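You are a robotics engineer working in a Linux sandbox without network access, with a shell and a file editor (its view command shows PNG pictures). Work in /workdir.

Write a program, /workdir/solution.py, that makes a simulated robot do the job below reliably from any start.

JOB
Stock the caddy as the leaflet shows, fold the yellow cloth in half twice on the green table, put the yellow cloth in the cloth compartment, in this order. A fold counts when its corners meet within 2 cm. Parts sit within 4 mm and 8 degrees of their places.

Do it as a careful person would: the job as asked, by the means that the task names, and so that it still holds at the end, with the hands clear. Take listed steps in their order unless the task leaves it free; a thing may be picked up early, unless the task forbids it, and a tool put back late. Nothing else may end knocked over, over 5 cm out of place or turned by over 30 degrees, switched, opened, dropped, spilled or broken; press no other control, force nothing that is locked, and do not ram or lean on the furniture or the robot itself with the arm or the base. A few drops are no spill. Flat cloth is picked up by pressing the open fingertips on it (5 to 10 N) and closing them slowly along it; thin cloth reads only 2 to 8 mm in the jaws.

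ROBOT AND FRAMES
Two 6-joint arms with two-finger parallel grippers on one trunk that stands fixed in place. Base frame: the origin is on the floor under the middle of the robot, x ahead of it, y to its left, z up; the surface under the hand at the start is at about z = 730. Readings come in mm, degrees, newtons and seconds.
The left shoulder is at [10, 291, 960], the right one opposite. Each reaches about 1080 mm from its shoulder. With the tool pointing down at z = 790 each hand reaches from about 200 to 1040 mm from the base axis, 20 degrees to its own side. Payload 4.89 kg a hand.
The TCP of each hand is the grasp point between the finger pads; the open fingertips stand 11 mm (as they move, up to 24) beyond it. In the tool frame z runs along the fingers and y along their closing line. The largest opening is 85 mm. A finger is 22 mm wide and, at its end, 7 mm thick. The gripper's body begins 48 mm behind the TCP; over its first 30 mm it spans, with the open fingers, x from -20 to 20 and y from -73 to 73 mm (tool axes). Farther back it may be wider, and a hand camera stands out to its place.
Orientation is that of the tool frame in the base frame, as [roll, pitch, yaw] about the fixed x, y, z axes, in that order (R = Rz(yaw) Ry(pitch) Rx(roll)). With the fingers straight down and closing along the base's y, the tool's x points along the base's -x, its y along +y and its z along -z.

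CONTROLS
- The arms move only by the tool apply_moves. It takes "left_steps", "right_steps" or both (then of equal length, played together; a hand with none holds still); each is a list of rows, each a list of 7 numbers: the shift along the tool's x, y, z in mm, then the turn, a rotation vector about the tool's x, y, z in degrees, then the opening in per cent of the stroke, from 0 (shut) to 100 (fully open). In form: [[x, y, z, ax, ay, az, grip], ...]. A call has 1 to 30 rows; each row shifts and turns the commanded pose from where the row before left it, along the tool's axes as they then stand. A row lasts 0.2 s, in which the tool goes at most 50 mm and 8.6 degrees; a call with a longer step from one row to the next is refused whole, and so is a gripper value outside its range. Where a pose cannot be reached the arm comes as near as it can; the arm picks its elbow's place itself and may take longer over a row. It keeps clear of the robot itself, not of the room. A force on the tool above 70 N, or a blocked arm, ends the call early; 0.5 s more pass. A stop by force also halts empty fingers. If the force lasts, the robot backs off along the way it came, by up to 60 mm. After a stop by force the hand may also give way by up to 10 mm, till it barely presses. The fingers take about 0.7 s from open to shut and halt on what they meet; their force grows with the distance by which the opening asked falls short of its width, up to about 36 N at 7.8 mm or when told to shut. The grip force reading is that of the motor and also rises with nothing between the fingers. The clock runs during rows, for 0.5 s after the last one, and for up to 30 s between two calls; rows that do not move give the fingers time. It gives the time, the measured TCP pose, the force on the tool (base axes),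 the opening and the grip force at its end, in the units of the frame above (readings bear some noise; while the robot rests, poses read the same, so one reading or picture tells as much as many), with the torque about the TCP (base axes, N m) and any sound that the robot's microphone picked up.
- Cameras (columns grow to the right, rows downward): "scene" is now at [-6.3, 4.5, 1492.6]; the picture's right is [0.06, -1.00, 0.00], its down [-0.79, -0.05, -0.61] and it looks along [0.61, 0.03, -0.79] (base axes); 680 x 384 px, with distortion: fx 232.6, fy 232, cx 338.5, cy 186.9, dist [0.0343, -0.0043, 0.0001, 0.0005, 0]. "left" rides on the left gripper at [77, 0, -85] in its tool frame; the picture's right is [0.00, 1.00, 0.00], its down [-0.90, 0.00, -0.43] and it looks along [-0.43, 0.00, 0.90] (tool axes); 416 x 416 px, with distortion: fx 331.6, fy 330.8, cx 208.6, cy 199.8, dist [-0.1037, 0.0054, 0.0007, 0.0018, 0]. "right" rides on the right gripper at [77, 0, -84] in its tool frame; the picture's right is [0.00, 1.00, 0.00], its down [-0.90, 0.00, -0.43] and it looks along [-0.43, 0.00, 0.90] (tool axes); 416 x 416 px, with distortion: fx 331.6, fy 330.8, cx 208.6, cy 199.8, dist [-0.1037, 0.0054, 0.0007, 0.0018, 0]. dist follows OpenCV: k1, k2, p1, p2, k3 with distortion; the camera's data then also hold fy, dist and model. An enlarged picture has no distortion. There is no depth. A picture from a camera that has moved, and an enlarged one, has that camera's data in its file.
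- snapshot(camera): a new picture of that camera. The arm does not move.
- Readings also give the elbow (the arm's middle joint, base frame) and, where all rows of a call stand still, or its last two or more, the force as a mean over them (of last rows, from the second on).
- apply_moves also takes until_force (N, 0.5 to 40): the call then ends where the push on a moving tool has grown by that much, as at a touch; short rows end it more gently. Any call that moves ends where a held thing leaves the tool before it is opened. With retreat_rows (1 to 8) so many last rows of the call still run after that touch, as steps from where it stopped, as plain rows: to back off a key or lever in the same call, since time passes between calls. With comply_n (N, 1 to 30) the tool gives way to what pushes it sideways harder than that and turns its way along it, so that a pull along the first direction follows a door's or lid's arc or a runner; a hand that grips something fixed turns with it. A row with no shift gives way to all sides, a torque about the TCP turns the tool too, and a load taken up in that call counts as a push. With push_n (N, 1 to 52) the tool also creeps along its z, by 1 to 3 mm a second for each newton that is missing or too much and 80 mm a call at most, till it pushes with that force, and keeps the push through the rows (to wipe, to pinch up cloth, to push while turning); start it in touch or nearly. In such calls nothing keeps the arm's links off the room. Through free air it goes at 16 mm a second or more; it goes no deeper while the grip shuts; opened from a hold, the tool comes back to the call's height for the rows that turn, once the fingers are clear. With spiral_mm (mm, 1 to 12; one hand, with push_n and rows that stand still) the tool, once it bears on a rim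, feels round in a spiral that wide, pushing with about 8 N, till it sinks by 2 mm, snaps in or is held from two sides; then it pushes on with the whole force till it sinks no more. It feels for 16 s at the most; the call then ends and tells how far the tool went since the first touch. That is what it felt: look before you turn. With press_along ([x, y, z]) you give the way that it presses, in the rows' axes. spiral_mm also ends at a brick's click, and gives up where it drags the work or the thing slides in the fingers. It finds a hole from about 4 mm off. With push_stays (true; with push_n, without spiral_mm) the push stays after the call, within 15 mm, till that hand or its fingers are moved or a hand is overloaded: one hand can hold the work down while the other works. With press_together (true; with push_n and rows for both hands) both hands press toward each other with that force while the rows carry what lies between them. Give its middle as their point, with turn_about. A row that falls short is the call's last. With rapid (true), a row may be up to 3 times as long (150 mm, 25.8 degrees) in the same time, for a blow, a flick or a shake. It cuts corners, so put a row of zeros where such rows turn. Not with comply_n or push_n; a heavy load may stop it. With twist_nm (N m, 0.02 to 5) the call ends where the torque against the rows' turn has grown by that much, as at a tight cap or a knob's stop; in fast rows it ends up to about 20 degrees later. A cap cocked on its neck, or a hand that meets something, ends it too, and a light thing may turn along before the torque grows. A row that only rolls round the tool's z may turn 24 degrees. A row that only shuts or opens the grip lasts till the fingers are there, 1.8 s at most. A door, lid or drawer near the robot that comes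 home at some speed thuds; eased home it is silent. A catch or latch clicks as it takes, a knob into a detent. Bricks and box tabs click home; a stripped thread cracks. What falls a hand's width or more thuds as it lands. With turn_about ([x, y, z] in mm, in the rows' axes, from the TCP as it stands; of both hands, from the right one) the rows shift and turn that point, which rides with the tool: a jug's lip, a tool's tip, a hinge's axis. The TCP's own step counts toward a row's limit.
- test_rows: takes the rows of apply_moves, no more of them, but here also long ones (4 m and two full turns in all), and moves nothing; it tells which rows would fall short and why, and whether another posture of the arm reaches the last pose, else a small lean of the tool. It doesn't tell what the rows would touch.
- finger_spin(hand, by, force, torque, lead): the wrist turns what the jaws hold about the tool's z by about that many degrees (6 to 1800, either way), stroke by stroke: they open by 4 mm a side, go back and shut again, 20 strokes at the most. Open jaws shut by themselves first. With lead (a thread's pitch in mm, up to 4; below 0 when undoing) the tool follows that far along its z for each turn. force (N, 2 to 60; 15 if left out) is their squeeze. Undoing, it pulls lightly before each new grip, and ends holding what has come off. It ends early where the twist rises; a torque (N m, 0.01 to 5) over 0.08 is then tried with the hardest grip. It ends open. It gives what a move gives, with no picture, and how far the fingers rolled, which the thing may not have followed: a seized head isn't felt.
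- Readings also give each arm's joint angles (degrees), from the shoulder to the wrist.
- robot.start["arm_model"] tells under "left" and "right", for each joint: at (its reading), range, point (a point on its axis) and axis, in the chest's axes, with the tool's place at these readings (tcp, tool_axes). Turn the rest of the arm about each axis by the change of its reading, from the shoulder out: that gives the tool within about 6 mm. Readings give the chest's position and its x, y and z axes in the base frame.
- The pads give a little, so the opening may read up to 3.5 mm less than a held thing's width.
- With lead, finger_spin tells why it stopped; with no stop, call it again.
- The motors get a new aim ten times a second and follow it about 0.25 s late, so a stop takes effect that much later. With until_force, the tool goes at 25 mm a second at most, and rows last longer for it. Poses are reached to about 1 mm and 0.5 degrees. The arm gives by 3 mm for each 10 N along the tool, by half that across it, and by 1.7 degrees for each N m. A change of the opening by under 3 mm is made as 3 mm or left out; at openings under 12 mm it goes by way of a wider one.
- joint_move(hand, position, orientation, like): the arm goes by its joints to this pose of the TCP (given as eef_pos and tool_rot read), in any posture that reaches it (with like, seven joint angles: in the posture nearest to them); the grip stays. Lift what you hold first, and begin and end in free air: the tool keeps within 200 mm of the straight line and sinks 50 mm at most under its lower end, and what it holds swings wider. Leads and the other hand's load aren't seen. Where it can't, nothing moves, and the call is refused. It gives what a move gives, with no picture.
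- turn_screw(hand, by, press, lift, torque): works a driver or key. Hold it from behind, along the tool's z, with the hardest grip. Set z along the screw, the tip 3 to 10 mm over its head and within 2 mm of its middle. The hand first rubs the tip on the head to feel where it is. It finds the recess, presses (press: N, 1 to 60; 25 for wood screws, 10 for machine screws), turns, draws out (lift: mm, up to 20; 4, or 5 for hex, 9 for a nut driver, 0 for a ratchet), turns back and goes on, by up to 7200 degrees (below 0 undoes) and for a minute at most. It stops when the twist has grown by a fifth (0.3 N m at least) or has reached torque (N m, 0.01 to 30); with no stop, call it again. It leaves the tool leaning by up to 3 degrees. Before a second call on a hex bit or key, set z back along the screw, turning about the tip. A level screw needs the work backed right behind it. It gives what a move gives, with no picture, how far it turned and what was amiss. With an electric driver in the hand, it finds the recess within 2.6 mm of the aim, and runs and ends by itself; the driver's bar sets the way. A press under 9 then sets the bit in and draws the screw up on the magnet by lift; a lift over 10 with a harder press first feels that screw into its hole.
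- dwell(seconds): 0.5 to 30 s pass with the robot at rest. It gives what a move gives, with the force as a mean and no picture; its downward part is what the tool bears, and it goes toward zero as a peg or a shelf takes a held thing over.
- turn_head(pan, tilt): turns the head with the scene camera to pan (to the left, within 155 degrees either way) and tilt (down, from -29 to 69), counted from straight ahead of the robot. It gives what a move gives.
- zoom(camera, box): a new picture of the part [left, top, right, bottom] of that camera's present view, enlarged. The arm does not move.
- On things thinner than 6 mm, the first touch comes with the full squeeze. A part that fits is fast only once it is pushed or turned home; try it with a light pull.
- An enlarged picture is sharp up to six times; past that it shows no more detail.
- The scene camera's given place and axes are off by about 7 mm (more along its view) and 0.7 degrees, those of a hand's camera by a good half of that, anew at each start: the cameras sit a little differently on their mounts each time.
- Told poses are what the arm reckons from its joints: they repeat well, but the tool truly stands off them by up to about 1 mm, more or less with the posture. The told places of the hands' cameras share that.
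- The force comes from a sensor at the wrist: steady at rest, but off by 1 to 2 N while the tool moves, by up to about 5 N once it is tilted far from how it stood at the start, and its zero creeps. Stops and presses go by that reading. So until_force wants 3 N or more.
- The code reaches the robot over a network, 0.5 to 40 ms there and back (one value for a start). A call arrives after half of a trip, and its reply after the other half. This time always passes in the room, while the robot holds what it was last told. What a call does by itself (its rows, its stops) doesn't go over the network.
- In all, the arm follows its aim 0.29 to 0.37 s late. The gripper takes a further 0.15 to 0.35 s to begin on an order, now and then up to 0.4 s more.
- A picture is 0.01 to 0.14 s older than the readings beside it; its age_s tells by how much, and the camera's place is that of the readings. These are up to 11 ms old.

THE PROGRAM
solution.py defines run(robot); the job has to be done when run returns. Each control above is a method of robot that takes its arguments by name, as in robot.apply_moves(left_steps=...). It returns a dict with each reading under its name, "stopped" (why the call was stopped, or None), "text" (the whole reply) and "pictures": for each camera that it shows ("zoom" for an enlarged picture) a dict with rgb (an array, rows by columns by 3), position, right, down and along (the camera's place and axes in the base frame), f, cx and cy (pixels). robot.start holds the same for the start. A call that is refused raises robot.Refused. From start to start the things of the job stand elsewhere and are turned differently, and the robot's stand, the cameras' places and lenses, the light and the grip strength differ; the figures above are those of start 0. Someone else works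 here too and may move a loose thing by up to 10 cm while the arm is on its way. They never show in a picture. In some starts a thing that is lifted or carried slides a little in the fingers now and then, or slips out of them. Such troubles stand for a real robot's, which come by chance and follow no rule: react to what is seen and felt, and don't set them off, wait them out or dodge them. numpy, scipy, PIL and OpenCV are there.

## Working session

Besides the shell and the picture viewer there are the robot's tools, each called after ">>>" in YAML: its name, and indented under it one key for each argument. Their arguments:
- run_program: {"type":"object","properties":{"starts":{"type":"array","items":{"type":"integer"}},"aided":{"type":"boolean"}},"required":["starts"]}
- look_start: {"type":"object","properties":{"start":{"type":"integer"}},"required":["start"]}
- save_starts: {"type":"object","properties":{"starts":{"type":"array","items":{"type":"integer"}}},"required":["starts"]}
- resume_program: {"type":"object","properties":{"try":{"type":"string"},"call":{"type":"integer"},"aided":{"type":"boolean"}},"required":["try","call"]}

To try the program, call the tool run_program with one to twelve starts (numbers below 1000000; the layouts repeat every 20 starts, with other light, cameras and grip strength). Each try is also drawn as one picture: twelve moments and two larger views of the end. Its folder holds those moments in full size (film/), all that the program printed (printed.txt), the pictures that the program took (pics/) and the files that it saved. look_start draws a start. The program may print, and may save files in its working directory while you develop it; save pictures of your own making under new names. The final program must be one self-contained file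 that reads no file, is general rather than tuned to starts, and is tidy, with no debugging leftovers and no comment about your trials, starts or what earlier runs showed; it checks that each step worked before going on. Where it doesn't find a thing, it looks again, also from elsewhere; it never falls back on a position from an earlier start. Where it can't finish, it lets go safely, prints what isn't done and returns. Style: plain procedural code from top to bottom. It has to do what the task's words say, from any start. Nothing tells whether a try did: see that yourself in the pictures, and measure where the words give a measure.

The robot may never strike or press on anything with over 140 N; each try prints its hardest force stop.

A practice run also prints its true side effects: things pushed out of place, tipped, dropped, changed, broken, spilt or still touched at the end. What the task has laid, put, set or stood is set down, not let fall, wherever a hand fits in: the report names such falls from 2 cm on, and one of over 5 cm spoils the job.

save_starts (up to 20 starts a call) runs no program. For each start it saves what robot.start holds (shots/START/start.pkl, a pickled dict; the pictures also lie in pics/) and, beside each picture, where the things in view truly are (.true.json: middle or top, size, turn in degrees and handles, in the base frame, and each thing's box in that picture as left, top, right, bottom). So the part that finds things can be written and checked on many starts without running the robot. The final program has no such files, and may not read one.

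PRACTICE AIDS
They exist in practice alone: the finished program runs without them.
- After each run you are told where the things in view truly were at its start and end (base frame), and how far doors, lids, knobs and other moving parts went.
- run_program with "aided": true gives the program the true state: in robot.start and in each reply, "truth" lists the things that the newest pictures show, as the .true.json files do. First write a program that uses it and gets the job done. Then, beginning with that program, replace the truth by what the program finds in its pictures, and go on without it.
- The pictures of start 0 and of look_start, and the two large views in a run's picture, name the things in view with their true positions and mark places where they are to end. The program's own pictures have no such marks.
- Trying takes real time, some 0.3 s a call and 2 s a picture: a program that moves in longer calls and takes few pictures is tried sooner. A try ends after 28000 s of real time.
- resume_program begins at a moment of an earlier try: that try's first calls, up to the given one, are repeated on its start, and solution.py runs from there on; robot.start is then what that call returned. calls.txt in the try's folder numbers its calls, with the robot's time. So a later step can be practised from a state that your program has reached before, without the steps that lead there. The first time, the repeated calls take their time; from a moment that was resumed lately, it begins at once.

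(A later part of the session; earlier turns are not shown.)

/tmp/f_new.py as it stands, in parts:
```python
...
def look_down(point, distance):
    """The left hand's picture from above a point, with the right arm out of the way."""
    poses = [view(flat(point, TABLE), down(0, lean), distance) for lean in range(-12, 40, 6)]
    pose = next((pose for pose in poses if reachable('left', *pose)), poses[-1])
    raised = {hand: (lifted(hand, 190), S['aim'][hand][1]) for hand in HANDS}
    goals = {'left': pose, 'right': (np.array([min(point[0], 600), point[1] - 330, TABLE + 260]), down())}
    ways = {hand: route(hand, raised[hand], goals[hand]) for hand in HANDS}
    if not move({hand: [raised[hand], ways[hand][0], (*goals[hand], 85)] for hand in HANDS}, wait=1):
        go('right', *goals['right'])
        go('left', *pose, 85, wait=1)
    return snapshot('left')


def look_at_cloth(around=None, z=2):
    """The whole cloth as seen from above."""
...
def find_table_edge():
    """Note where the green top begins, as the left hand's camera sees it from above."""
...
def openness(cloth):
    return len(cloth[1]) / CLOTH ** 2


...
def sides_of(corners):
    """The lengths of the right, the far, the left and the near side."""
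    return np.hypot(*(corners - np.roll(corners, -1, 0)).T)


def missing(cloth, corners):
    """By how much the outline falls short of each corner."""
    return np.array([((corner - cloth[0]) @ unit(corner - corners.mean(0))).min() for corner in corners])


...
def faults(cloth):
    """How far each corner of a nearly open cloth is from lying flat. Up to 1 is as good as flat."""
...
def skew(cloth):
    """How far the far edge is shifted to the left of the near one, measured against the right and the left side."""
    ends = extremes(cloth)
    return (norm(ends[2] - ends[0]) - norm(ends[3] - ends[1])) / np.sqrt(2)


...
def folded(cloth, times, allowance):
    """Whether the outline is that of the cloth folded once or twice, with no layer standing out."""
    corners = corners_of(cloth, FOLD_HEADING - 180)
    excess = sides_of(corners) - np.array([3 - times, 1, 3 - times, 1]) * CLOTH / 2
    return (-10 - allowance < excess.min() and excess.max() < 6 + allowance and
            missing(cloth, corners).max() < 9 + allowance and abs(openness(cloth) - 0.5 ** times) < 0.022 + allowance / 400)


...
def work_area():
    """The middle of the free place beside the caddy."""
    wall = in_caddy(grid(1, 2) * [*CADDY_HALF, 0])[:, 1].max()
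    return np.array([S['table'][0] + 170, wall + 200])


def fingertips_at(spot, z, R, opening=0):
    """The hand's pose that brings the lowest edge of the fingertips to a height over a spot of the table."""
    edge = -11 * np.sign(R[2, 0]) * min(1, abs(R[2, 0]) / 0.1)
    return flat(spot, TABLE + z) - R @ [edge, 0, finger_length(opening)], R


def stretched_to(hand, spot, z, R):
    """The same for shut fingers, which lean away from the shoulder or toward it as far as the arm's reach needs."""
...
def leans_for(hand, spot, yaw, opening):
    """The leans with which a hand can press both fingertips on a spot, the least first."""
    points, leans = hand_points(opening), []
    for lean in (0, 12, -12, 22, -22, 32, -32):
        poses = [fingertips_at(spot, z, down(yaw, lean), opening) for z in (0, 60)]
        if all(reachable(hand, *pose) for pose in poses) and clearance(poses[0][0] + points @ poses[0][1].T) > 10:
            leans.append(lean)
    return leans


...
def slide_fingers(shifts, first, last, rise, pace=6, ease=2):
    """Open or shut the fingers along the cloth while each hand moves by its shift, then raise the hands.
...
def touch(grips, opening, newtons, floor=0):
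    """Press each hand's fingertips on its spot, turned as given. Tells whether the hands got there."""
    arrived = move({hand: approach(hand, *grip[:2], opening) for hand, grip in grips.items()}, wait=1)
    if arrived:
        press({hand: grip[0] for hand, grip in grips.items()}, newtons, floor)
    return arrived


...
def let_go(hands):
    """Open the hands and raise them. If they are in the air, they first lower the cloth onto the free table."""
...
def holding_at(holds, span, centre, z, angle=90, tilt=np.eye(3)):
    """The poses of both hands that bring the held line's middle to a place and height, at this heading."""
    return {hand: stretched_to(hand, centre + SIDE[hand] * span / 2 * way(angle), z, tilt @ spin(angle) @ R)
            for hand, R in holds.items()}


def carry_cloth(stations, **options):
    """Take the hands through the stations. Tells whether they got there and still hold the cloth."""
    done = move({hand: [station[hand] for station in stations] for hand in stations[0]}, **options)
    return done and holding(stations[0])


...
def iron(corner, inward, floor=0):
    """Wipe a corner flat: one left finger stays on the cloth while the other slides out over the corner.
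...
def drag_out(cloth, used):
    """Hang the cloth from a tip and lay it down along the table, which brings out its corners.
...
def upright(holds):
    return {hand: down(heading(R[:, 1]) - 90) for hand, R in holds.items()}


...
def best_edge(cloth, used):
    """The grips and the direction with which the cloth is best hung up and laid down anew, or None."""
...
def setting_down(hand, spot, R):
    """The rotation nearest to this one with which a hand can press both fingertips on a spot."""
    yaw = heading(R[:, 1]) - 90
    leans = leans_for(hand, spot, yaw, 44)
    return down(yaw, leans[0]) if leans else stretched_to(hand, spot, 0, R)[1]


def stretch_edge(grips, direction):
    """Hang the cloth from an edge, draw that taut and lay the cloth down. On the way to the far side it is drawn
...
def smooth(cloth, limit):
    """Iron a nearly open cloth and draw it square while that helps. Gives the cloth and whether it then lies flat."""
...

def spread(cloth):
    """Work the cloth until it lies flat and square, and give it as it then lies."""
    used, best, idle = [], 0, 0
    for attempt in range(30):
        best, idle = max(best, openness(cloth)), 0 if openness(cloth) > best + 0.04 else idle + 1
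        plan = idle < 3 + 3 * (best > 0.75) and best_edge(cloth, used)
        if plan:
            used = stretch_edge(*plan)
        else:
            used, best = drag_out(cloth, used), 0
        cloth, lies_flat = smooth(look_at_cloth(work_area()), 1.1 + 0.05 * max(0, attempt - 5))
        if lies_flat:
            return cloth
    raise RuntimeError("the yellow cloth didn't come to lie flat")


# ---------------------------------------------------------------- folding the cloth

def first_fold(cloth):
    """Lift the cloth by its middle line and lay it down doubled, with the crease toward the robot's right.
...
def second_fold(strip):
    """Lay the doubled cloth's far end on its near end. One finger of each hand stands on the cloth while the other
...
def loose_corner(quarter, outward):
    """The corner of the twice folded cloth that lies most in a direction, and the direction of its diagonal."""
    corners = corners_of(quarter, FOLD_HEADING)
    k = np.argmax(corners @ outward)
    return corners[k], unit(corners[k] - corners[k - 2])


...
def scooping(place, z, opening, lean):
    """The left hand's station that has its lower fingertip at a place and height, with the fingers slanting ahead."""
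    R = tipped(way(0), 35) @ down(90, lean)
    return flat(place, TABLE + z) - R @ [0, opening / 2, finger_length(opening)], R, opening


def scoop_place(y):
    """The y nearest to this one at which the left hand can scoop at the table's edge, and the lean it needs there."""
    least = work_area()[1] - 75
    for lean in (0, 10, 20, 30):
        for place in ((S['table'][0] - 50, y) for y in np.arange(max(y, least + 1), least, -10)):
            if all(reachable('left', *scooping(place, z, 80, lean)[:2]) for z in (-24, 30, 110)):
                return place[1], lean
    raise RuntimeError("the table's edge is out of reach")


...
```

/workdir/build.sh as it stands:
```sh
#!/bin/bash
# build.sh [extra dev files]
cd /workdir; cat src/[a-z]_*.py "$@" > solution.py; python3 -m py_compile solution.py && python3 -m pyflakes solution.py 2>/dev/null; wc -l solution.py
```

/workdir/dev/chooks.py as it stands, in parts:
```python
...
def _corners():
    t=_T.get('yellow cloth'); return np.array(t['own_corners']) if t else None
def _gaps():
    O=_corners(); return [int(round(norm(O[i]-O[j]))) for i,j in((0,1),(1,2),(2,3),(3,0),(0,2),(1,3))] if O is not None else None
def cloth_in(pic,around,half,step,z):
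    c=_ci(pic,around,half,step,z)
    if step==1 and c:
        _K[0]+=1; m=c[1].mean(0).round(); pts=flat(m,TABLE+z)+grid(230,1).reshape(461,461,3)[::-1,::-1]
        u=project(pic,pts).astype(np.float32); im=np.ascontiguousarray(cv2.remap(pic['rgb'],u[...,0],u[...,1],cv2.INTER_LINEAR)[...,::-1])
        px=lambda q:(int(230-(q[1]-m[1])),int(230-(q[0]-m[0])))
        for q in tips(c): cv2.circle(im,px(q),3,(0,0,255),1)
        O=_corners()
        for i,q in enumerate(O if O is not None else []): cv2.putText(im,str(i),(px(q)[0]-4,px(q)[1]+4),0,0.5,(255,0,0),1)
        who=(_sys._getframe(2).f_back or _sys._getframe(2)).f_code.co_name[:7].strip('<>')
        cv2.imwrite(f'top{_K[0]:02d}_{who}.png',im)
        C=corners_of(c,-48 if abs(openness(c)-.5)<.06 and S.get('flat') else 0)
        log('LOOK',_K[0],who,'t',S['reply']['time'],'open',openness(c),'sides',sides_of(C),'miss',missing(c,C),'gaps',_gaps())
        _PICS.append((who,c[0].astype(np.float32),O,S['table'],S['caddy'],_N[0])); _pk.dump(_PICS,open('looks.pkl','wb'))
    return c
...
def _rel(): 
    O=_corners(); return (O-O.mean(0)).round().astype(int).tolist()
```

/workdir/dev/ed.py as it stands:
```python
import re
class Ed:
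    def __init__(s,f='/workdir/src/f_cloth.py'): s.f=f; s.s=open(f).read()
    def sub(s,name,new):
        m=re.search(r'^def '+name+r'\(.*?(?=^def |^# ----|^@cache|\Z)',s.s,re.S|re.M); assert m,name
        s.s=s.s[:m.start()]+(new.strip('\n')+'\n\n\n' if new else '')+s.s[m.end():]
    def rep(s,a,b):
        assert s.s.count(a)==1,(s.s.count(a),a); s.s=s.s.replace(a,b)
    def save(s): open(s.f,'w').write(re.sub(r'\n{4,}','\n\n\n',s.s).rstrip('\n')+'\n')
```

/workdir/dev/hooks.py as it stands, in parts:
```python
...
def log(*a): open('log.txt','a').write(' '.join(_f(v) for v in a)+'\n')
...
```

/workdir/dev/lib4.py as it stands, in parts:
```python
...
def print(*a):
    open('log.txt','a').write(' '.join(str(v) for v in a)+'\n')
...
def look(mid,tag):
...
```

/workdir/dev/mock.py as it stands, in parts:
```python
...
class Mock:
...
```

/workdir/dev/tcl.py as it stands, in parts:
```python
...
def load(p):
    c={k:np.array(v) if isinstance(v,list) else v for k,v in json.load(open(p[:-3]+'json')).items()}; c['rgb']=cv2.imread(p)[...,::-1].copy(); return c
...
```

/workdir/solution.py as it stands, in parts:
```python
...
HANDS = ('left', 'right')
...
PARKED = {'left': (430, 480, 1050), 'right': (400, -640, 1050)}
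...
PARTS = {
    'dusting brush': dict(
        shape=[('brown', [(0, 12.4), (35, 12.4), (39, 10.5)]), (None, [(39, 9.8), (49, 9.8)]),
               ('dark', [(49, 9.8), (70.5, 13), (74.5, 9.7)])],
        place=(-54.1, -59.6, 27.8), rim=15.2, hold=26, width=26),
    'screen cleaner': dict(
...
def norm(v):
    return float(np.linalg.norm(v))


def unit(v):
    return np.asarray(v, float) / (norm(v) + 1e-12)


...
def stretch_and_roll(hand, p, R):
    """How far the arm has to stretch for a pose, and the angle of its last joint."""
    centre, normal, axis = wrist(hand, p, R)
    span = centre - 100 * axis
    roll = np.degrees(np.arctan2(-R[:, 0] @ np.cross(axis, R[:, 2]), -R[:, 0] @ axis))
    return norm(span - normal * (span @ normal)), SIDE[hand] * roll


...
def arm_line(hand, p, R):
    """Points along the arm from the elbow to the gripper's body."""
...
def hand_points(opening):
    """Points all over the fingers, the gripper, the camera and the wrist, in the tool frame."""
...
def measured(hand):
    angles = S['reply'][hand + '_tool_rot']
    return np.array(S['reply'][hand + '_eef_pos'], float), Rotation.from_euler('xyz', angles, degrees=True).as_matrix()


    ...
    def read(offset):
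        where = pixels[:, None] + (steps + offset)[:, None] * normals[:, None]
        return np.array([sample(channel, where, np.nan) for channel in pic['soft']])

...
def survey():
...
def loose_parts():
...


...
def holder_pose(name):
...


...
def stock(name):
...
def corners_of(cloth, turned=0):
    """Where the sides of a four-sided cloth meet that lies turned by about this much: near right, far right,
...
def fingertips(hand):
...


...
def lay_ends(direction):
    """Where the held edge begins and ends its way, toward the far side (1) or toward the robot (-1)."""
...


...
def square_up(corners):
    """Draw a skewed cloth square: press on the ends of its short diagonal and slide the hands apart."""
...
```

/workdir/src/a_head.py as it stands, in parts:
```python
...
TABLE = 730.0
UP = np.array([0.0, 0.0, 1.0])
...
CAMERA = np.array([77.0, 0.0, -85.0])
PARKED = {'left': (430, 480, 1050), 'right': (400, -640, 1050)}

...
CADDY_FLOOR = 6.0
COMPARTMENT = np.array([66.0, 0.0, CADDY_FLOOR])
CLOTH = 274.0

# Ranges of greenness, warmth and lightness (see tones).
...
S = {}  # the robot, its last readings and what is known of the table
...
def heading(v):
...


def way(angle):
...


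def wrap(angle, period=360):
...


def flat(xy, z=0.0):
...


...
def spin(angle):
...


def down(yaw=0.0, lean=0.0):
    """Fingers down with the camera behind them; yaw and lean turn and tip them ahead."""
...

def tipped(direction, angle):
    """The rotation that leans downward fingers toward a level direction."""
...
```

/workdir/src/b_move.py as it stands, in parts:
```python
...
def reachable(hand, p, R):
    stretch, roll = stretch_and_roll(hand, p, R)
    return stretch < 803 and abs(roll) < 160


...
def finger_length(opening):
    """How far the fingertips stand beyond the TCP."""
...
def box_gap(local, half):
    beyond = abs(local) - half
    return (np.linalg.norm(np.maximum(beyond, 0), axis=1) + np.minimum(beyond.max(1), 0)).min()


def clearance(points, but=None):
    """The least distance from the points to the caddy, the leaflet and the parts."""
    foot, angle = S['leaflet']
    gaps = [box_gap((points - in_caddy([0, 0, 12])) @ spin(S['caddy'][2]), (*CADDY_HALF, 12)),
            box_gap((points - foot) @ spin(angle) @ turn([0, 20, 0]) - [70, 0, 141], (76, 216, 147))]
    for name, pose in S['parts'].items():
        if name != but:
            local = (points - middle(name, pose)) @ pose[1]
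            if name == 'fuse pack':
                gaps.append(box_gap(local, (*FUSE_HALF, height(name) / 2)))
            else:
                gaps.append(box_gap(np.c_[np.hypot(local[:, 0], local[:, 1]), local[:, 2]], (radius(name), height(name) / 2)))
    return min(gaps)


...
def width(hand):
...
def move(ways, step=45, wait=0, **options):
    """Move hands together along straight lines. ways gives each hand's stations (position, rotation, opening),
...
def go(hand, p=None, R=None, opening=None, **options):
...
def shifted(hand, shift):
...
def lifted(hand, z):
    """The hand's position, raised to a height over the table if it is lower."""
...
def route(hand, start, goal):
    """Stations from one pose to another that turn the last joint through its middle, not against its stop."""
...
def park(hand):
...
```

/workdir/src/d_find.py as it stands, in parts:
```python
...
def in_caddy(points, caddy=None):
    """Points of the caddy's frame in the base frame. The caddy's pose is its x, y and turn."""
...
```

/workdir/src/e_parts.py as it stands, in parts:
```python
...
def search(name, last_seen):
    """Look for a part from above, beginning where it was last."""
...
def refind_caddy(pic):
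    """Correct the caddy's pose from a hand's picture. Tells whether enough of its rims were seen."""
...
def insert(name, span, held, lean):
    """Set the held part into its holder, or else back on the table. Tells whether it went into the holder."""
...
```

```bash
cd /workdir && cp /tmp/f_new.py src/f_cloth.py && python3 - <<'E'
import sys; sys.path.insert(0,'dev')
from ed import Ed
e=Ed(); e.s=e.s[:e.s.index("def scoop_place(y)")]+'''def stowing(length, lean):
    """The places, heights and rotations through which the left hand lays the cloth into the compartment, from where
    it hangs by this length over one corner to where its loose corners lie in the opposite one."""
    outward = way(S['caddy'][2] + 45)
    end = in_caddy(COMPARTMENT)[:2] + (length - 100) * outward
    start = end - (length - 2) * outward + 12 * way(S['caddy'][2])
    path = ((0, length + 6, 0), (0.12, length - 10, 0), (0.42, 0.76 * length, 6), (0.72, 0.45 * length, 14),
            (0.92, 0.18 * length, 20), (1, 8 + lean / 6, 20))
    return [(start + share * (end - start), CADDY_FLOOR + z, tipped(-outward, slant) @ down(S['caddy'][2] - 45, lean))
            for share, z, slant in path]


def scoop_lean(y):
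    """The least lean with which the left hand can scoop this far to the left and then reach the compartment."""
    for lean in range(0, 31, 6):
        poses = [scooping((S['table'][0] - 55, y), z, 80, lean)[:2] for z in (-24, 30, 110)]
        poses += [(flat(place, TABLE + z) - R[:, 2] * finger_length(0), R) for place, z, R in stowing(160, lean)]
        if all(reachable('left', *pose) for pose in poses):
            break
    return lean


def slide_to_edge(quarter, outward):
    """Press on the folded cloth, turn its loose corners toward the robot and slide them out over the table's edge.
    Gives the place where it then lies."""
    corner, outward = loose_corner(quarter, outward)
    spot, yaw = corner - 88 * outward, heading(outward) - 90
    least = work_area()[1] - 70
    goal = np.array([S['table'][0] + 42, min(np.arange(max(spot[1], least + 1), least, -10), key=lambda y: scoop_lean(y + 10))])
    turning = np.array([max(spot[0], S['table'][0] + 150), goal[1]]) if abs(wrap(yaw - 90)) > 20 else goal
    stations = ((spot, yaw), (turning, yaw), (turning, 90), (goal, 90))
    lean = next((lean for lean in (0, 10, -10, 20, -20) if
                 all(reachable('left', *fingertips_at(place, 5, down(angle, lean), 76)) for place, angle in stations)), 0)
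    if touch({'left': (spot, down(yaw, lean))}, 76, 5, 7):
        offset = (S['aim']['left'][0] - flat(spot)) @ down(yaw, lean)
        move({'left': [(flat(place) + down(angle, lean) @ offset, down(angle, lean)) for place, angle in stations[1:]]}, step=14, wait=1)
    go('left', lifted('left', 90))
    return goal


def scoop(tip, lean):
    """Take the overhanging corners with one finger under them and one above. Tells whether the layers lie flat
    between the fingers; if they don't, they are let go again."""
    near = S['table'][0]
    above = [scooping((tip[0] + x, tip[1]), z, 80, lean) for x, z in ((-20, 120), (-20, 30), (-10, -24))]
    under = [scooping((near + x, tip[1]), z, 80, lean) for x, z in ((-22, -24), (-14, -6), (-10, 7))]
    if move({'left': [route('left', S['aim']['left'], above[0][:2])[0]] + above}, wait=1) and move({'left': under}, step=6, wait=1):
        slide_fingers({'left': 37 * under[0][1][:, 1]}, 80, 0, 0, 9, 0)
        if 2 < width('left') < 7:
            return True
        slide_fingers({'left': -37 * under[0][1][:, 1]}, 0, 80, 0, 9, 0)
    move({'left': under[::-1] + above[::-1]}, step=15)
    return False


def lay_in_compartment(grip, length, lean):
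    """Lift the scooped cloth from the place of its grip, lay it into the compartment and pat its loose corners down."""
    laying, outward = stowing(length, lean), way(S['caddy'][2] + 45)
    (start, _, R), (end, _, slanted) = laying[0], laying[-1]
    lift = [(grip + [x, 0], z, tipped(way(0), slant) @ down(90, lean)) for x, z, slant in ((15, 45, 35), (65, 125, 17), (130, length + 80, 0))]
    hang = lift + [(start + [30, 110], length + 100, down(0, lean)), (start, length + 60, R), laying[0]]
    for stations, step in ((hang, 25), (laying[1:], 16)):
        if not carry_cloth([{'left': stretched_to('left', *station)} for station in stations], step=step, wait=3):
            return let_go(['left'])
    away = [stretched_to('left', end + x * outward, z, A) for x, z, A in ((20, 32, slanted), (32, 60, R), (20, 120, R))]
    move({'left': [(shifted('left', UP * 3), None, 20), (None,), (None,)] + away}, step=10)
    spot = end + 18 * outward
    touch({'left': (spot, setting_down('left', spot, R))}, 0, 8, CADDY_FLOOR + 6)
    go('left', lifted('left', 120))


def look_at_caddy():
    for x, distance in ((-30, 330), (30, 420)):
        if refind_caddy(look_down(in_caddy([x, 0, 0]), distance)) is not None:
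            break


def put_away(quarter):
    """Take the folded cloth from the table to the compartment. Gives the cloth as it then lies."""
    outward = way(FOLD_HEADING - 45)
    look_at_caddy()
    park('right')
    for attempt in range(3):
        quarter, outward = look_at_cloth(slide_to_edge(quarter, outward) + [40, 0], 6), way(180)
        if not folded(quarter, 2, 10):
            break
        near, xs = S['table'][0], quarter[0][:, 0]
        tip = np.array([xs.min(), quarter[0][xs < xs.min() + 25, 1].mean()])
        if 34 < near - tip[0] < 54 and scoop(tip, scoop_lean(tip[1])):
            lay_in_compartment(np.array([near - 9, tip[1]]), xs.max() - near + 9, scoop_lean(tip[1]))
            look_at_caddy()
            return look_at_cloth(in_caddy(COMPARTMENT)[:2], CADDY_FLOOR + 8)
    return look_at_cloth(quarter[1].mean(0))


def fold_and_stow():
    """Spread the cloth, fold it twice and put it away, checking each step. After a bad one it is spread anew."""
    find_table_edge()
    cloth = look_at_cloth(work_area())
    for allowance in (0, 1, 2, 4, 6, 9):
        first_fold(spread(cloth))
        cloth = look_at_cloth(work_area(), 4)
        if not folded(cloth, 1, allowance):
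            continue
        second_fold(cloth)
        cloth = look_at_cloth(work_area() + [-20, 90], 8)
        if not folded(cloth, 2, allowance + 8):
            continue
        corner, outward = loose_corner(cloth, way(FOLD_HEADING - 45))
        iron(corner, way(heading(outward) + 191), 6)
        cloth = look_at_cloth(cloth[1].mean(0), 8)
        if not folded(cloth, 2, allowance):
            continue
        cloth = put_away(cloth)
        if folded(cloth, 2, allowance + 3) and in_compartment(cloth[0], 3).all():
            return
    raise RuntimeError("the yellow cloth didn't come out neatly folded")
'''
e.sub('spread','''
def spread(cloth):
    """Work the cloth until it lies flat and square, and give it as it then lies."""
    used, best, idle = [], 0, 0
    for attempt in range(30):
        cloth, lies_flat = smooth(cloth, 1.1 + 0.05 * max(0, attempt - 6))
        if lies_flat:
            return cloth
        best, idle = max(best, openness(cloth)), 0 if openness(cloth) > best + 0.04 else idle + 1
        plan = idle < 3 + 3 * (best > 0.75) and best_edge(cloth, used)
        if plan:
            used = stretch_edge(*plan)
        else:
            used, best = drag_out(cloth, used), 0
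        cloth = look_at_cloth(work_area())
    raise RuntimeError("the yellow cloth didn't come to lie flat")
''')
e.rep("(np.array([min(point[0], 600), point[1] - 330, TABLE + 260]), down())}","(np.array([min(point[0], 600), min(point[1] - 330, raised['right'][0][1]), TABLE + 260]), down())}")
e.rep("    for lean in (0, 12, -12, 22, -22, 32, -32):\n","    for lean in (0, 12, -12, 22, -22, 32, -32) if spot[0] > S['table'][0] + 5 else ():\n")
e.save()
e=Ed('/workdir/src/b_move.py'); e.s='\n\n'+e.s.lstrip('\n') if 0 else e.s; e.save()
e=Ed('/workdir/src/a_head.py')
e.rep("CLOTH = 274.0\n","COMPARTMENT_HALF = np.array([85.0, 89.0])\nCLOTH = 274.0\nFOLD_HEADING = 132.0  # of the first crease: both hands then have room for the second fold\n")
e.rep("PARKED = ","STRETCH = (180, 803)  # how near to its shoulder and how far from it an arm holds its wrist\nPARKED = ")
e.save()
e=Ed('/workdir/src/b_move.py')
e.rep("return stretch < 803 and abs(roll) < 160","return STRETCH[0] < stretch < STRETCH[1] and abs(roll) < 160")
e.rep("np.minimum(beyond.max(1), 0)).min()","np.minimum(beyond.max(1), 0)).min(initial=np.inf)")
e.rep('''def clearance(points, but=None):''','''def in_compartment(points, margin=0):
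    local = (points[..., :2] - in_caddy(COMPARTMENT)[:2]) @ spin(S['caddy'][2])[:2, :2]
    return (abs(local) < COMPARTMENT_HALF + margin).all(-1)


def clearance(points, but=None):''')
e.rep("gaps = [box_gap((points - in_caddy([0, 0, 12]))","gaps = [box_gap((points[~in_compartment(points, -10)] - in_caddy([0, 0, 12]))")
e.save()
E
head -c 200 src/b_move.py | cat -A | head -5; ./build.sh
```

```text
$
# ---------------------------------------------------------------- the arms$
$
def shoulder(hand):$
    return np.array([60.0, 420.0 * SIDE[hand], 960.0])$
1789 solution.py
```

```bash
cd /workdir && cat > src/z_run.py <<'E'


# ---------------------------------------------------------------- the job

def begin(robot):
    S.clear()
    S.update({'robot': robot, 'reply': robot.start, 'parts': {}, 'stocked': [], 'dropped': set(), 'head shift': np.zeros(3),
              'mount': {hand: np.zeros(6) for hand in HANDS}, 'grip': {hand: 100.0 for hand in HANDS}})
    S['aim'] = {hand: measured(hand) for hand in HANDS}


def clear_hands():
    """Lower whatever is still held until it rests, let it go, and take both hands away."""
    S['aim'] = {hand: measured(hand) for hand in HANDS}
    held = [hand for hand in HANDS if width(hand) > 0.85 * S['grip'][hand] + 0.9 and S['grip'][hand] < 60]
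    if held:
        move({hand: [(shifted(hand, UP * (TABLE + 8 - fingertips(hand)[2])),)] for hand in held}, step=5, until_force=4)
        move({hand: [(None, None, width(hand) + 12), (None,), (None,), (None,)] for hand in held})
    for hand in HANDS:
        park(hand)


def run(robot):
    begin(robot)
    try:
        survey()
        for name in PARTS:
            stock(name)
        fold_and_stow()
        print('Done: the caddy is stocked, and the yellow cloth lies folded twice in its compartment.')
    except (RuntimeError, robot.Refused) as trouble:
        undone = [f'the {name} into its holder' for name in loose_parts()] + ['the yellow cloth folded and into its compartment']
        print(f'Stopped, because {trouble}. Not done: {"; ".join(undone)}.')
    clear_hands()
E
./build.sh
cat > dev/syn.py <<'E'
import sys; sys.path.insert(0,'/workdir/dev'); from mock import *
os.makedirs('/tmp/mock',exist_ok=True); os.chdir('/tmp/mock'); G={}; exec(open('/workdir/solution.py').read(),G); globals().update({k:v for k,v in G.items() if k[:2]!='__'})
CAD={0:(603,-140),1:(653,-90),2:(603,-90),5:(703,-40),8:(553,-190),9:(753,-140),10:(703,-190),11:(553,-40),13:(753,10),15:(553,10),16:(653,-40),18:(753,-40)}
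def poly(c,w,h,a):
    P=np.array([[-w,-h],[w,-h],[w,h],[-w,h]])/2; P=P@spin(a)[:2,:2].T+c
    o=np.vstack([np.linspace(p,q,int(norm(p-q)),endpoint=False) for p,q in zip(P,np.roll(P,-1,0))])
    g=np.stack(np.meshgrid(np.arange(-w/2,w/2),np.arange(-h/2,h/2)),-1).reshape(-1,2)@spin(a)[:2,:2].T+c
    return o,g
def setup(L):
    global m,worst
    m=Mock(L,[]); begin(m); c=CAD[L]; lf=[t for t in m.T if t['name']=='leaflet'][0]; ang=lf['yaw']+90
    S.update(caddy=np.array([*c,0.]),table=(c[0]-195,c[1]-394,c[1]+730),leaflet=(flat(lf['centre'][:2]-way(ang)*50,730),ang))
    for n in PARTS: S['parts'][n]=holder_pose(n); S['stocked'].append(n)
    am=m.apply_moves
    def f(**kw):
        n=max(len(v) for k,v in kw.items() if 'steps' in k)
        for i in range(n):
            r=am(**{k:v[i:i+1] for k,v in kw.items() if 'steps' in k}); sr=[stretch_and_roll(h,*m.P[h]) for h in HANDS]; a,b=(arm_line(h,*m.P[h]) for h in HANDS)
            for h in HANDS:
                r[h+'_ft_force']=[0,0,max(0,733-(m.P[h][0]+hand_points(int(r[h+'_width']))@m.P[h][1].T)[:,2].min())*3]
                if r[h+'_width']<=2: r[h+'_width']=3
            pts=[m.P[h][0]+hand_points(int(r[h+'_width']))@m.P[h][1].T for h in HANDS]
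            worst[:]=[min(worst[0],np.linalg.norm(a[:,None]-b,axis=2).min()),min(worst[1],min(a for a,b in sr)),max(worst[2],max(a for a,b in sr)),max(worst[3],max(abs(b) for a,b in sr)),min(worst[4],min(clearance(p) for p in pts))]
        return r
    m.apply_moves=f; G['snapshot']=lambda h:None; worst=[999,999,0,0,999]
    move({hand: [(PARKED[hand], down(), 85)] for hand in HANDS}, wait=1)
def step(tag,f):
    worst[:]=[999,999,0,0,999]; r=f(); a,s0,s1,ro,cl=worst
    bad=[f'{k}{int(v)}' for k,v,b in (('A',a,a<125),('near',s0,s0<172),('far',s1,s1>806),('roll',ro,ro>165),('C',cl,cl<8)) if b]
    if worst[0]==999: bad=['none']
    if bad: print(tag,*bad,end=' | ')
    return r
if __name__=='__main__':
  for L in map(int,sys.argv[1:]) if sys.argv[1:] else CAD:
    setup(L); W=work_area(); print('\n',L,end=': '); look=lambda p=W:step('look',lambda:look_down(p,490))
    look(W-[60,0]); end=lay_ends(1)[1]; C=poly(end-[15+103,0],274,274,0); look()
    pl=best_edge(C,[end+[15,120],end+[15,-120]]); print('dir',pl[1],end=' '); step('edge',lambda:stretch_edge(*pl)); look()
    for k in range(4): c=corners_of(C)[k]; step(f'iron{k}',lambda:iron(c,unit(C[1].mean(0)-c)))
    for s in (1,-1):
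        look(); K=tuple(x+np.outer(x[:,0]-C[1].mean(0)[0],[0,s*.04]) for x in C); step(f'sq{s}',lambda:square_up(K))
    look(); step('f1',lambda:first_fold(C)); look()
    cr=W-[37,0]; st=poly(cr+68*way(42),274,137,132); step('f2',lambda:second_fold(st)); look(W+[-20,90])
    q=poly(cr+68*way(42)+68*way(132),137,137,132); c,o=loose_corner(q,way(87)); step('ironq',lambda:iron(c,way(heading(o)+191),6)); look(q[1].mean(0))
    step('lookc',lambda:look_down(in_caddy([-30,0,0]),330)); step('park',lambda:park('right')); g=step('slide',lambda:slide_to_edge(q,way(87))); look(g+[40,0])
    le=scoop_lean(g[1]); print('dy',int(g[1]-q[1].mean(0)[1]),'lean',le,end=' '); tip=np.array([S['table'][0]-42,g[1]]); step('scoop',lambda:scoop(tip,le)); step('lay',lambda:lay_in_compartment(tip+[33,0],160,le))
    step('lookc',lambda:look_down(in_caddy([-30,0,0]),330)); look(in_caddy(COMPARTMENT)[:2]); step('clear',clear_hands)
E
time python3 dev/syn.py
```

```text
1809 solution.pyTraceback (most recent call last):
  File "/workdir/dev/syn.py", line 35, in <module>
    setup(L); W=work_area(); print('\n',L,end=': '); look=lambda p=W:step('look',lambda:look_down(p,490))
    ~~~~~^^^
  File "/workdir/dev/syn.py", line 11, in setup
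    m=Mock(L,[]); begin(m); c=CAD[L]; lf=[t for t in m.T if t['name']=='leaflet'][0]; ang=lf['yaw']+90
                                         ~~~~~~~~~~~~~~~~~~~~~~~~~~~~~~~~~~~~~~~~^^^
IndexError: list index out of range

real	0m0.859s
user	0m0.692s
sys	0m0.128s
```

```bash
cd /workdir && python3 - <<'E'
import pickle
L=pickle.load(open('dev/layouts.pkl','rb'))
for k in range(20):
    t=L[k].get('leaflet'); c=L[k]['grey caddy']['centre']; y=L[k]['yellow cloth']['centre']
    print(k,c[:2],t and (round(t['centre'][0]-c[0]),round(t['centre'][1]-c[1]),t['yaw']),round(y[0]-c[0]+25),round(y[1]-c[1]-293))
E
sed -i "s|lf=\[t for t in m.T if t\['name'\]=='leaflet'\]\[0\]; ang=lf\['yaw'\]+90|lf={'centre':np.array([c[0]+244,c[1]+110])}; ang=0|" dev/syn.py; time python3 dev/syn.py
```

```text
0 [603.0, -140.0] None 129 0
1 [653.0, -90.0] None 69 -35
2 [603.0, -90.0] None 36 -38
3 [653.0, -90.0] None 68 -24
4 [653.0, -140.0] None 96 59
5 [703.0, -40.0] None 60 -11
6 [603.0, -90.0] (353, -118, -82.0) 76 80
7 [603.0, -140.0] None 56 -4
8 [553.0, -190.0] (345, -55, -97.0) 112 -39
9 [753.0, -140.0] None 135 11
10 [703.0, -190.0] None 43 57
11 [553.0, -40.0] (290, 118, -91.0) 97 69
12 [653.0, -140.0] None 58 9
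13 [753.0, 10.0] None 93 91
14 [653.0, -190.0] None 106 30
15 [553.0, 10.0] (345, 29, -93.0) 60 63
16 [653.0, -40.0] None 114 -9
17 [753.0, 10.0] None 56 -6
18 [753.0, -40.0] None 150 45
19 [703.0, -140.0] None 47 -22

 0: dir 1 f1 C4 | dy -81 lean 0 lay C1 | 
 1: dir 1 f1 C4 | dy -71 lean 0 lay C1 | 
 2: dir 1 f1 C4 | dy -131 lean 0 lay C1 | 
 5: dir 1 edge far806 | look far820 | f1 C4 | dy -31 lean 0 lay C1 | 
 8: dir 1 f1 C4 | dy -61 lean 0 lay C1 | 
 9: dir 1 edge far822 | look far838 | f1 C4 | dy 8 lean 18 lay C-11 | 
 10: dir 1 f1 C4 | dy 8 lean 12 lay C-10 | lookc far811 | 
 11: dir 1 f1 C4 | f2 A124 | dy -161 lean 12 lay C-10 | 
 13: dir 1 edge far808 | look far818 | look far808 | f1 far838 C4 | dy 8 lean 6 lay C-10 | 
 15: dir 1 f1 C4 | f2 A118 roll167 | look A123 | dy -161 lean 24 lay C-11 | 
 16: dir 1 look far807 | look far810 | f1 C4 | dy -121 lean 0 lay C1 | 
 18: dir 1 edge far825 | look far838 | f1 C4 | dy 8 lean 6 lay C-10 | lookc far806 | 
real	1m13.611s
user	1m13.679s
sys	0m0.084s
```

```bash
cd /workdir && cat > dev/syn2.py <<'E'
import sys; sys.path.insert(0,'/workdir/dev'); from syn import *; import syn
def trace(L,f):
    setup(L); m=syn.m; am=m.apply_moves
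    def g(**kw):
        n=max(len(v) for k,v in kw.items() if 'steps' in k)
        for i in range(n):
            syn.worst[:]=[999,999,0,0,999]; r=am(**{k:v[i:i+1] for k,v in kw.items() if 'steps' in k}); a,s0,s1,ro,cl=syn.worst
            if ON and (a<125 or s1>806 or ro>165 or cl<8):
                d=[]
                for h in HANDS:
                    pts=m.P[h][0]+hand_points(int(r[h+'_width']))@m.P[h][1].T
                    if clearance(pts)<8: k=np.argmin([clearance(p[None]) for p in pts]); d=[h,(pts[k]-in_caddy([0,0,0])).round(),hand_points(int(r[h+'_width']))[k].round()]
                print(sys._getframe(3).f_code.co_name,sys._getframe(3).f_lineno,i,n,[int(x) for x in syn.worst],*d)
        return r
    m.apply_moves=g; f()
ON=True
def f1():
    W=work_area(); end=lay_ends(1)[1]; C=poly(end-[15+103,0],274,274,0); look_down(W,490); first_fold(C)
def lay(le):
    def f():
        tip=np.array([S['table'][0]-42,work_area()[1]]); scoop(tip,le); lay_in_compartment(tip+[33,0],160,le)
    return f
print('f1'); trace(13,f1); print('lay'); trace(5,lay(0)); print('lay18'); trace(9,lay(18))
E
python3 dev/syn2.py | awk '{k=$1$2} c[k]++<3' | cut -c1-150
```

```text
f1
carry_cloth 1339 9 15 [241, 577, 806, 99, 149]
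carry_cloth 1339 10 15 [245, 579, 814, 94, 129]
carry_cloth 1339 11 15 [250, 581, 824, 88, 109]
first_fold 1607 4 11 [236, 335, 683, 81, 7] right [-59.  84. 104.] [ -38.  -50. -102.]
first_fold 1607 5 11 [236, 329, 670, 81, 4] right [-62.  81. 101.] [-38. -50. -90.]
lay
lay_in_compartment 1724 5 16 [847, 435, 791, 52, 1] left [142.  61.  26.] [-11.  18.  24.]
lay18
lay_in_compartment 1724 5 16 [818, 435, 795, 52, 5] left [143.  62.  29.] [-11.  18.  24.]
touch 1297 4 6 [744, 435, 782, 52, 2] left [143.  47.  27.] [-11.  10.  24.]
touch 1297 5 6 [744, 435, 782, 52, 2] left [143.  47.  27.] [-11.  10.  24.]
press 1265 0 2 [746, 435, 782, 52, -6] left [143.  47.  18.] [-11.  10.  24.]
press 1265 1 2 [746, 435, 782, 52, -6] left [143.  47.  18.] [-11.  10.  24.]
press 1265 0 2 [746, 435, 782, 52, -8] left [143.  47.  15.] [-11.  10.  24.]
```

```bash
cd /workdir && python3 - <<'E'
import sys; sys.path.insert(0,'dev')
from ed import Ed
e=Ed()
e.rep('''    end, ahead = work_area() - [37, 0], way(FOLD_HEADING + 90)
    path = ((154, 140, 0), (142, 114, 0), (86, 106, 0), (48, 80, 0), (16, 41, 21), (0, 12, 35))
    stations = [holding_at(upright(holds), span - 3, end - back * ahead, z, FOLD_HEADING, tipped(-ahead, lean)) for back, z, lean in path]
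''','''    ahead = way(FOLD_HEADING + 90)
    path = ((154, 140, 0), (142, 114, 0), (86, 106, 0), (48, 80, 0), (16, 41, 21), (0, 12, 35))
    for end in (work_area() - [x, 0] for x in range(22, 63, 10)):
        stations = [holding_at(upright(holds), span - 3, end - back * ahead, z, FOLD_HEADING, tipped(-ahead, lean)) for back, z, lean in path]
        if reachable('right', *stations[0]['right']):
            break
''')
e.save()
E
./build.sh; sed -i 's/cr=W-\[37,0\]/cr=W-[62 if L in(13,17,18) else 22,0]/' dev/syn.py; python3 dev/syn.py 15 11 13 18 5 2
cat > dev/r_flat.py <<'E'
_lac=look_at_cloth
def _capped(*a):
    if S['reply']['time']>S['cap']: raise RuntimeError('dev cap')
    return _lac(*a)
look_at_cloth=_capped
def _note(n,show=lambda *a:()):
    g=globals()[n]
    def w(*a,**k):
        log('NOTE',n,*show(*a)); return g(*a,**k)
    globals()[n]=w
_note('pinch_tips',lambda g,d:(d,''.join('r' if norm(x[2])<1 else 't' for x in g.values())))
_note('drag_out'); _note('let_go'); _note('square_up',lambda c:(skew(c),)); _note('iron',lambda c,i,*f:(round(heading(-i)),))
_ff=first_fold
def first_fold(c):
    S['cap']=max(S['cap'],S['reply']['time']+175) if not S.get('flat') else S['cap']; S['flat']=True; log('FLAT',S['reply']['time'],_gaps(),skew(c)); _ff(c)
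_fo=folded
def folded(c,times,allowance):
    r=_fo(c,times,allowance); C=corners_of(c,-48)
    log('FOLD',times,allowance,r,S['reply']['time'],'sides',sides_of(C),'miss',missing(c,C),openness(c),'gaps',_gaps(),_rel() if times==2 else '',*([_corners().mean(0)-in_caddy(COMPARTMENT),c[1].mean(0)-in_caddy(COMPARTMENT)[:2]] if in_compartment(c[1].mean(0)) else []))
    return r or (S.get('lenient') and _fo(c,times,allowance+12))
_sc=scoop
def scoop(tip,lean):
    r=_sc(tip,lean); log('STOW scoop',r,tip,S['table'][0],lean,width('left'),_gaps()); return r
_fte=find_table_edge
def find_table_edge():
    a=S['table'][0]; _fte(); log('NOTE table',a,S['table'][0],S['caddy'][0]-195); S['cap']=S['reply']['time']+330; S['lenient']=True
E
python3 - <<'E'
p='/workdir/dev/chooks.py'; t=open(p).read()
t=t.replace("log('LOOK',_K[0],who,'t',S['reply']['time'],'open',openness(c),'sides',sides_of(C),'miss',missing(c,C),'gaps',_gaps())","log('LOOK',_K[0],who,'t',S['reply']['time'],'open',openness(c),'sides',sides_of(C),'miss',missing(c,C),'gaps',_gaps(),*(['faults',faults(c),'skew',skew(c)] if openness(c)>.75 else []))")
open(p,'w').write(t)
E
cat > sum.sh <<'E'
#!/bin/bash
r=$1; shift
for s in "$@"; do echo "== $s"; python3 - runs/${r}_start$s/log.txt <<'P'
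import sys,re
o=''
for l in open(sys.argv[1]):
    w=l.split()
    if l.startswith('LOOK'):
        o+=f'{w[1]}:{w[6][1:]}'
        m=re.search(r'faults \[(.*)\] skew (\S+)',l)
        if m and float(w[6])>.8: o+=' f%.1f s%.0f'%(max(map(float,m.group(1).split())),float(m.group(2)))
        o+='|'
    elif l.startswith('NOTE pinch_tips'): o+=w[2]+w[3]+' '
    elif l.startswith('NOTE drag'): o+='D '
    elif l.startswith('NOTE let_go'): o+='x '
    elif l.startswith('NOTE square'): o+='SQ '
    elif l.startswith('NOTE iron'): o+='i'+w[2]+' '
    elif l.startswith('NOTE table'): o+='edge %.0f t%s '%(float(w[3])-float(w[4]),'')
    elif l.startswith('FOLD'):
        l=re.sub(r'(\d{2,})\.\d+',r'\1',l.strip()).replace('sides ','').replace('miss ','').replace('gaps ','').replace('FOLD ','F'); o+='\n  '+re.sub(r'\(\(.*\)\)','',l)+' '
    elif l.startswith(('FLAT','STOW','NOTE')): o+='\n  '+l.strip()+' '
    elif 'STOP' in l and 'as much as' not in l: o+='!'+w[3].split(':')[0]+':'+l.split('STOP')[1].split(':')[1][:22].strip()+' '
print(o)
P
done
E
./build.sh dev/hooks.py dev/chooks.py dev/r_flat.py
```

```text
1812 solution.py

 15: dir 1 f1 C4 | f2 A119 roll166 | look A124 | dy -161 lean 24 lay C-11 | 
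 11: dir 1 f1 C4 | f2 A124 | dy -161 lean 12 lay C-10 | 
 13: dir 1 edge far808 | look far818 | look far808 | f1 far819 | dy 8 lean 6 lay C-10 | 
 18: dir 1 edge far825 | look far838 | f1 C7 | dy 8 lean 6 lay C-10 | lookc far806 | 
 5: dir 1 edge far806 | look far820 | f1 C4 | dy -31 lean 0 lay C1 | 
 2: dir 1 f1 C4 | dy -131 lean 0 lay C1 | 1915 solution.py
```

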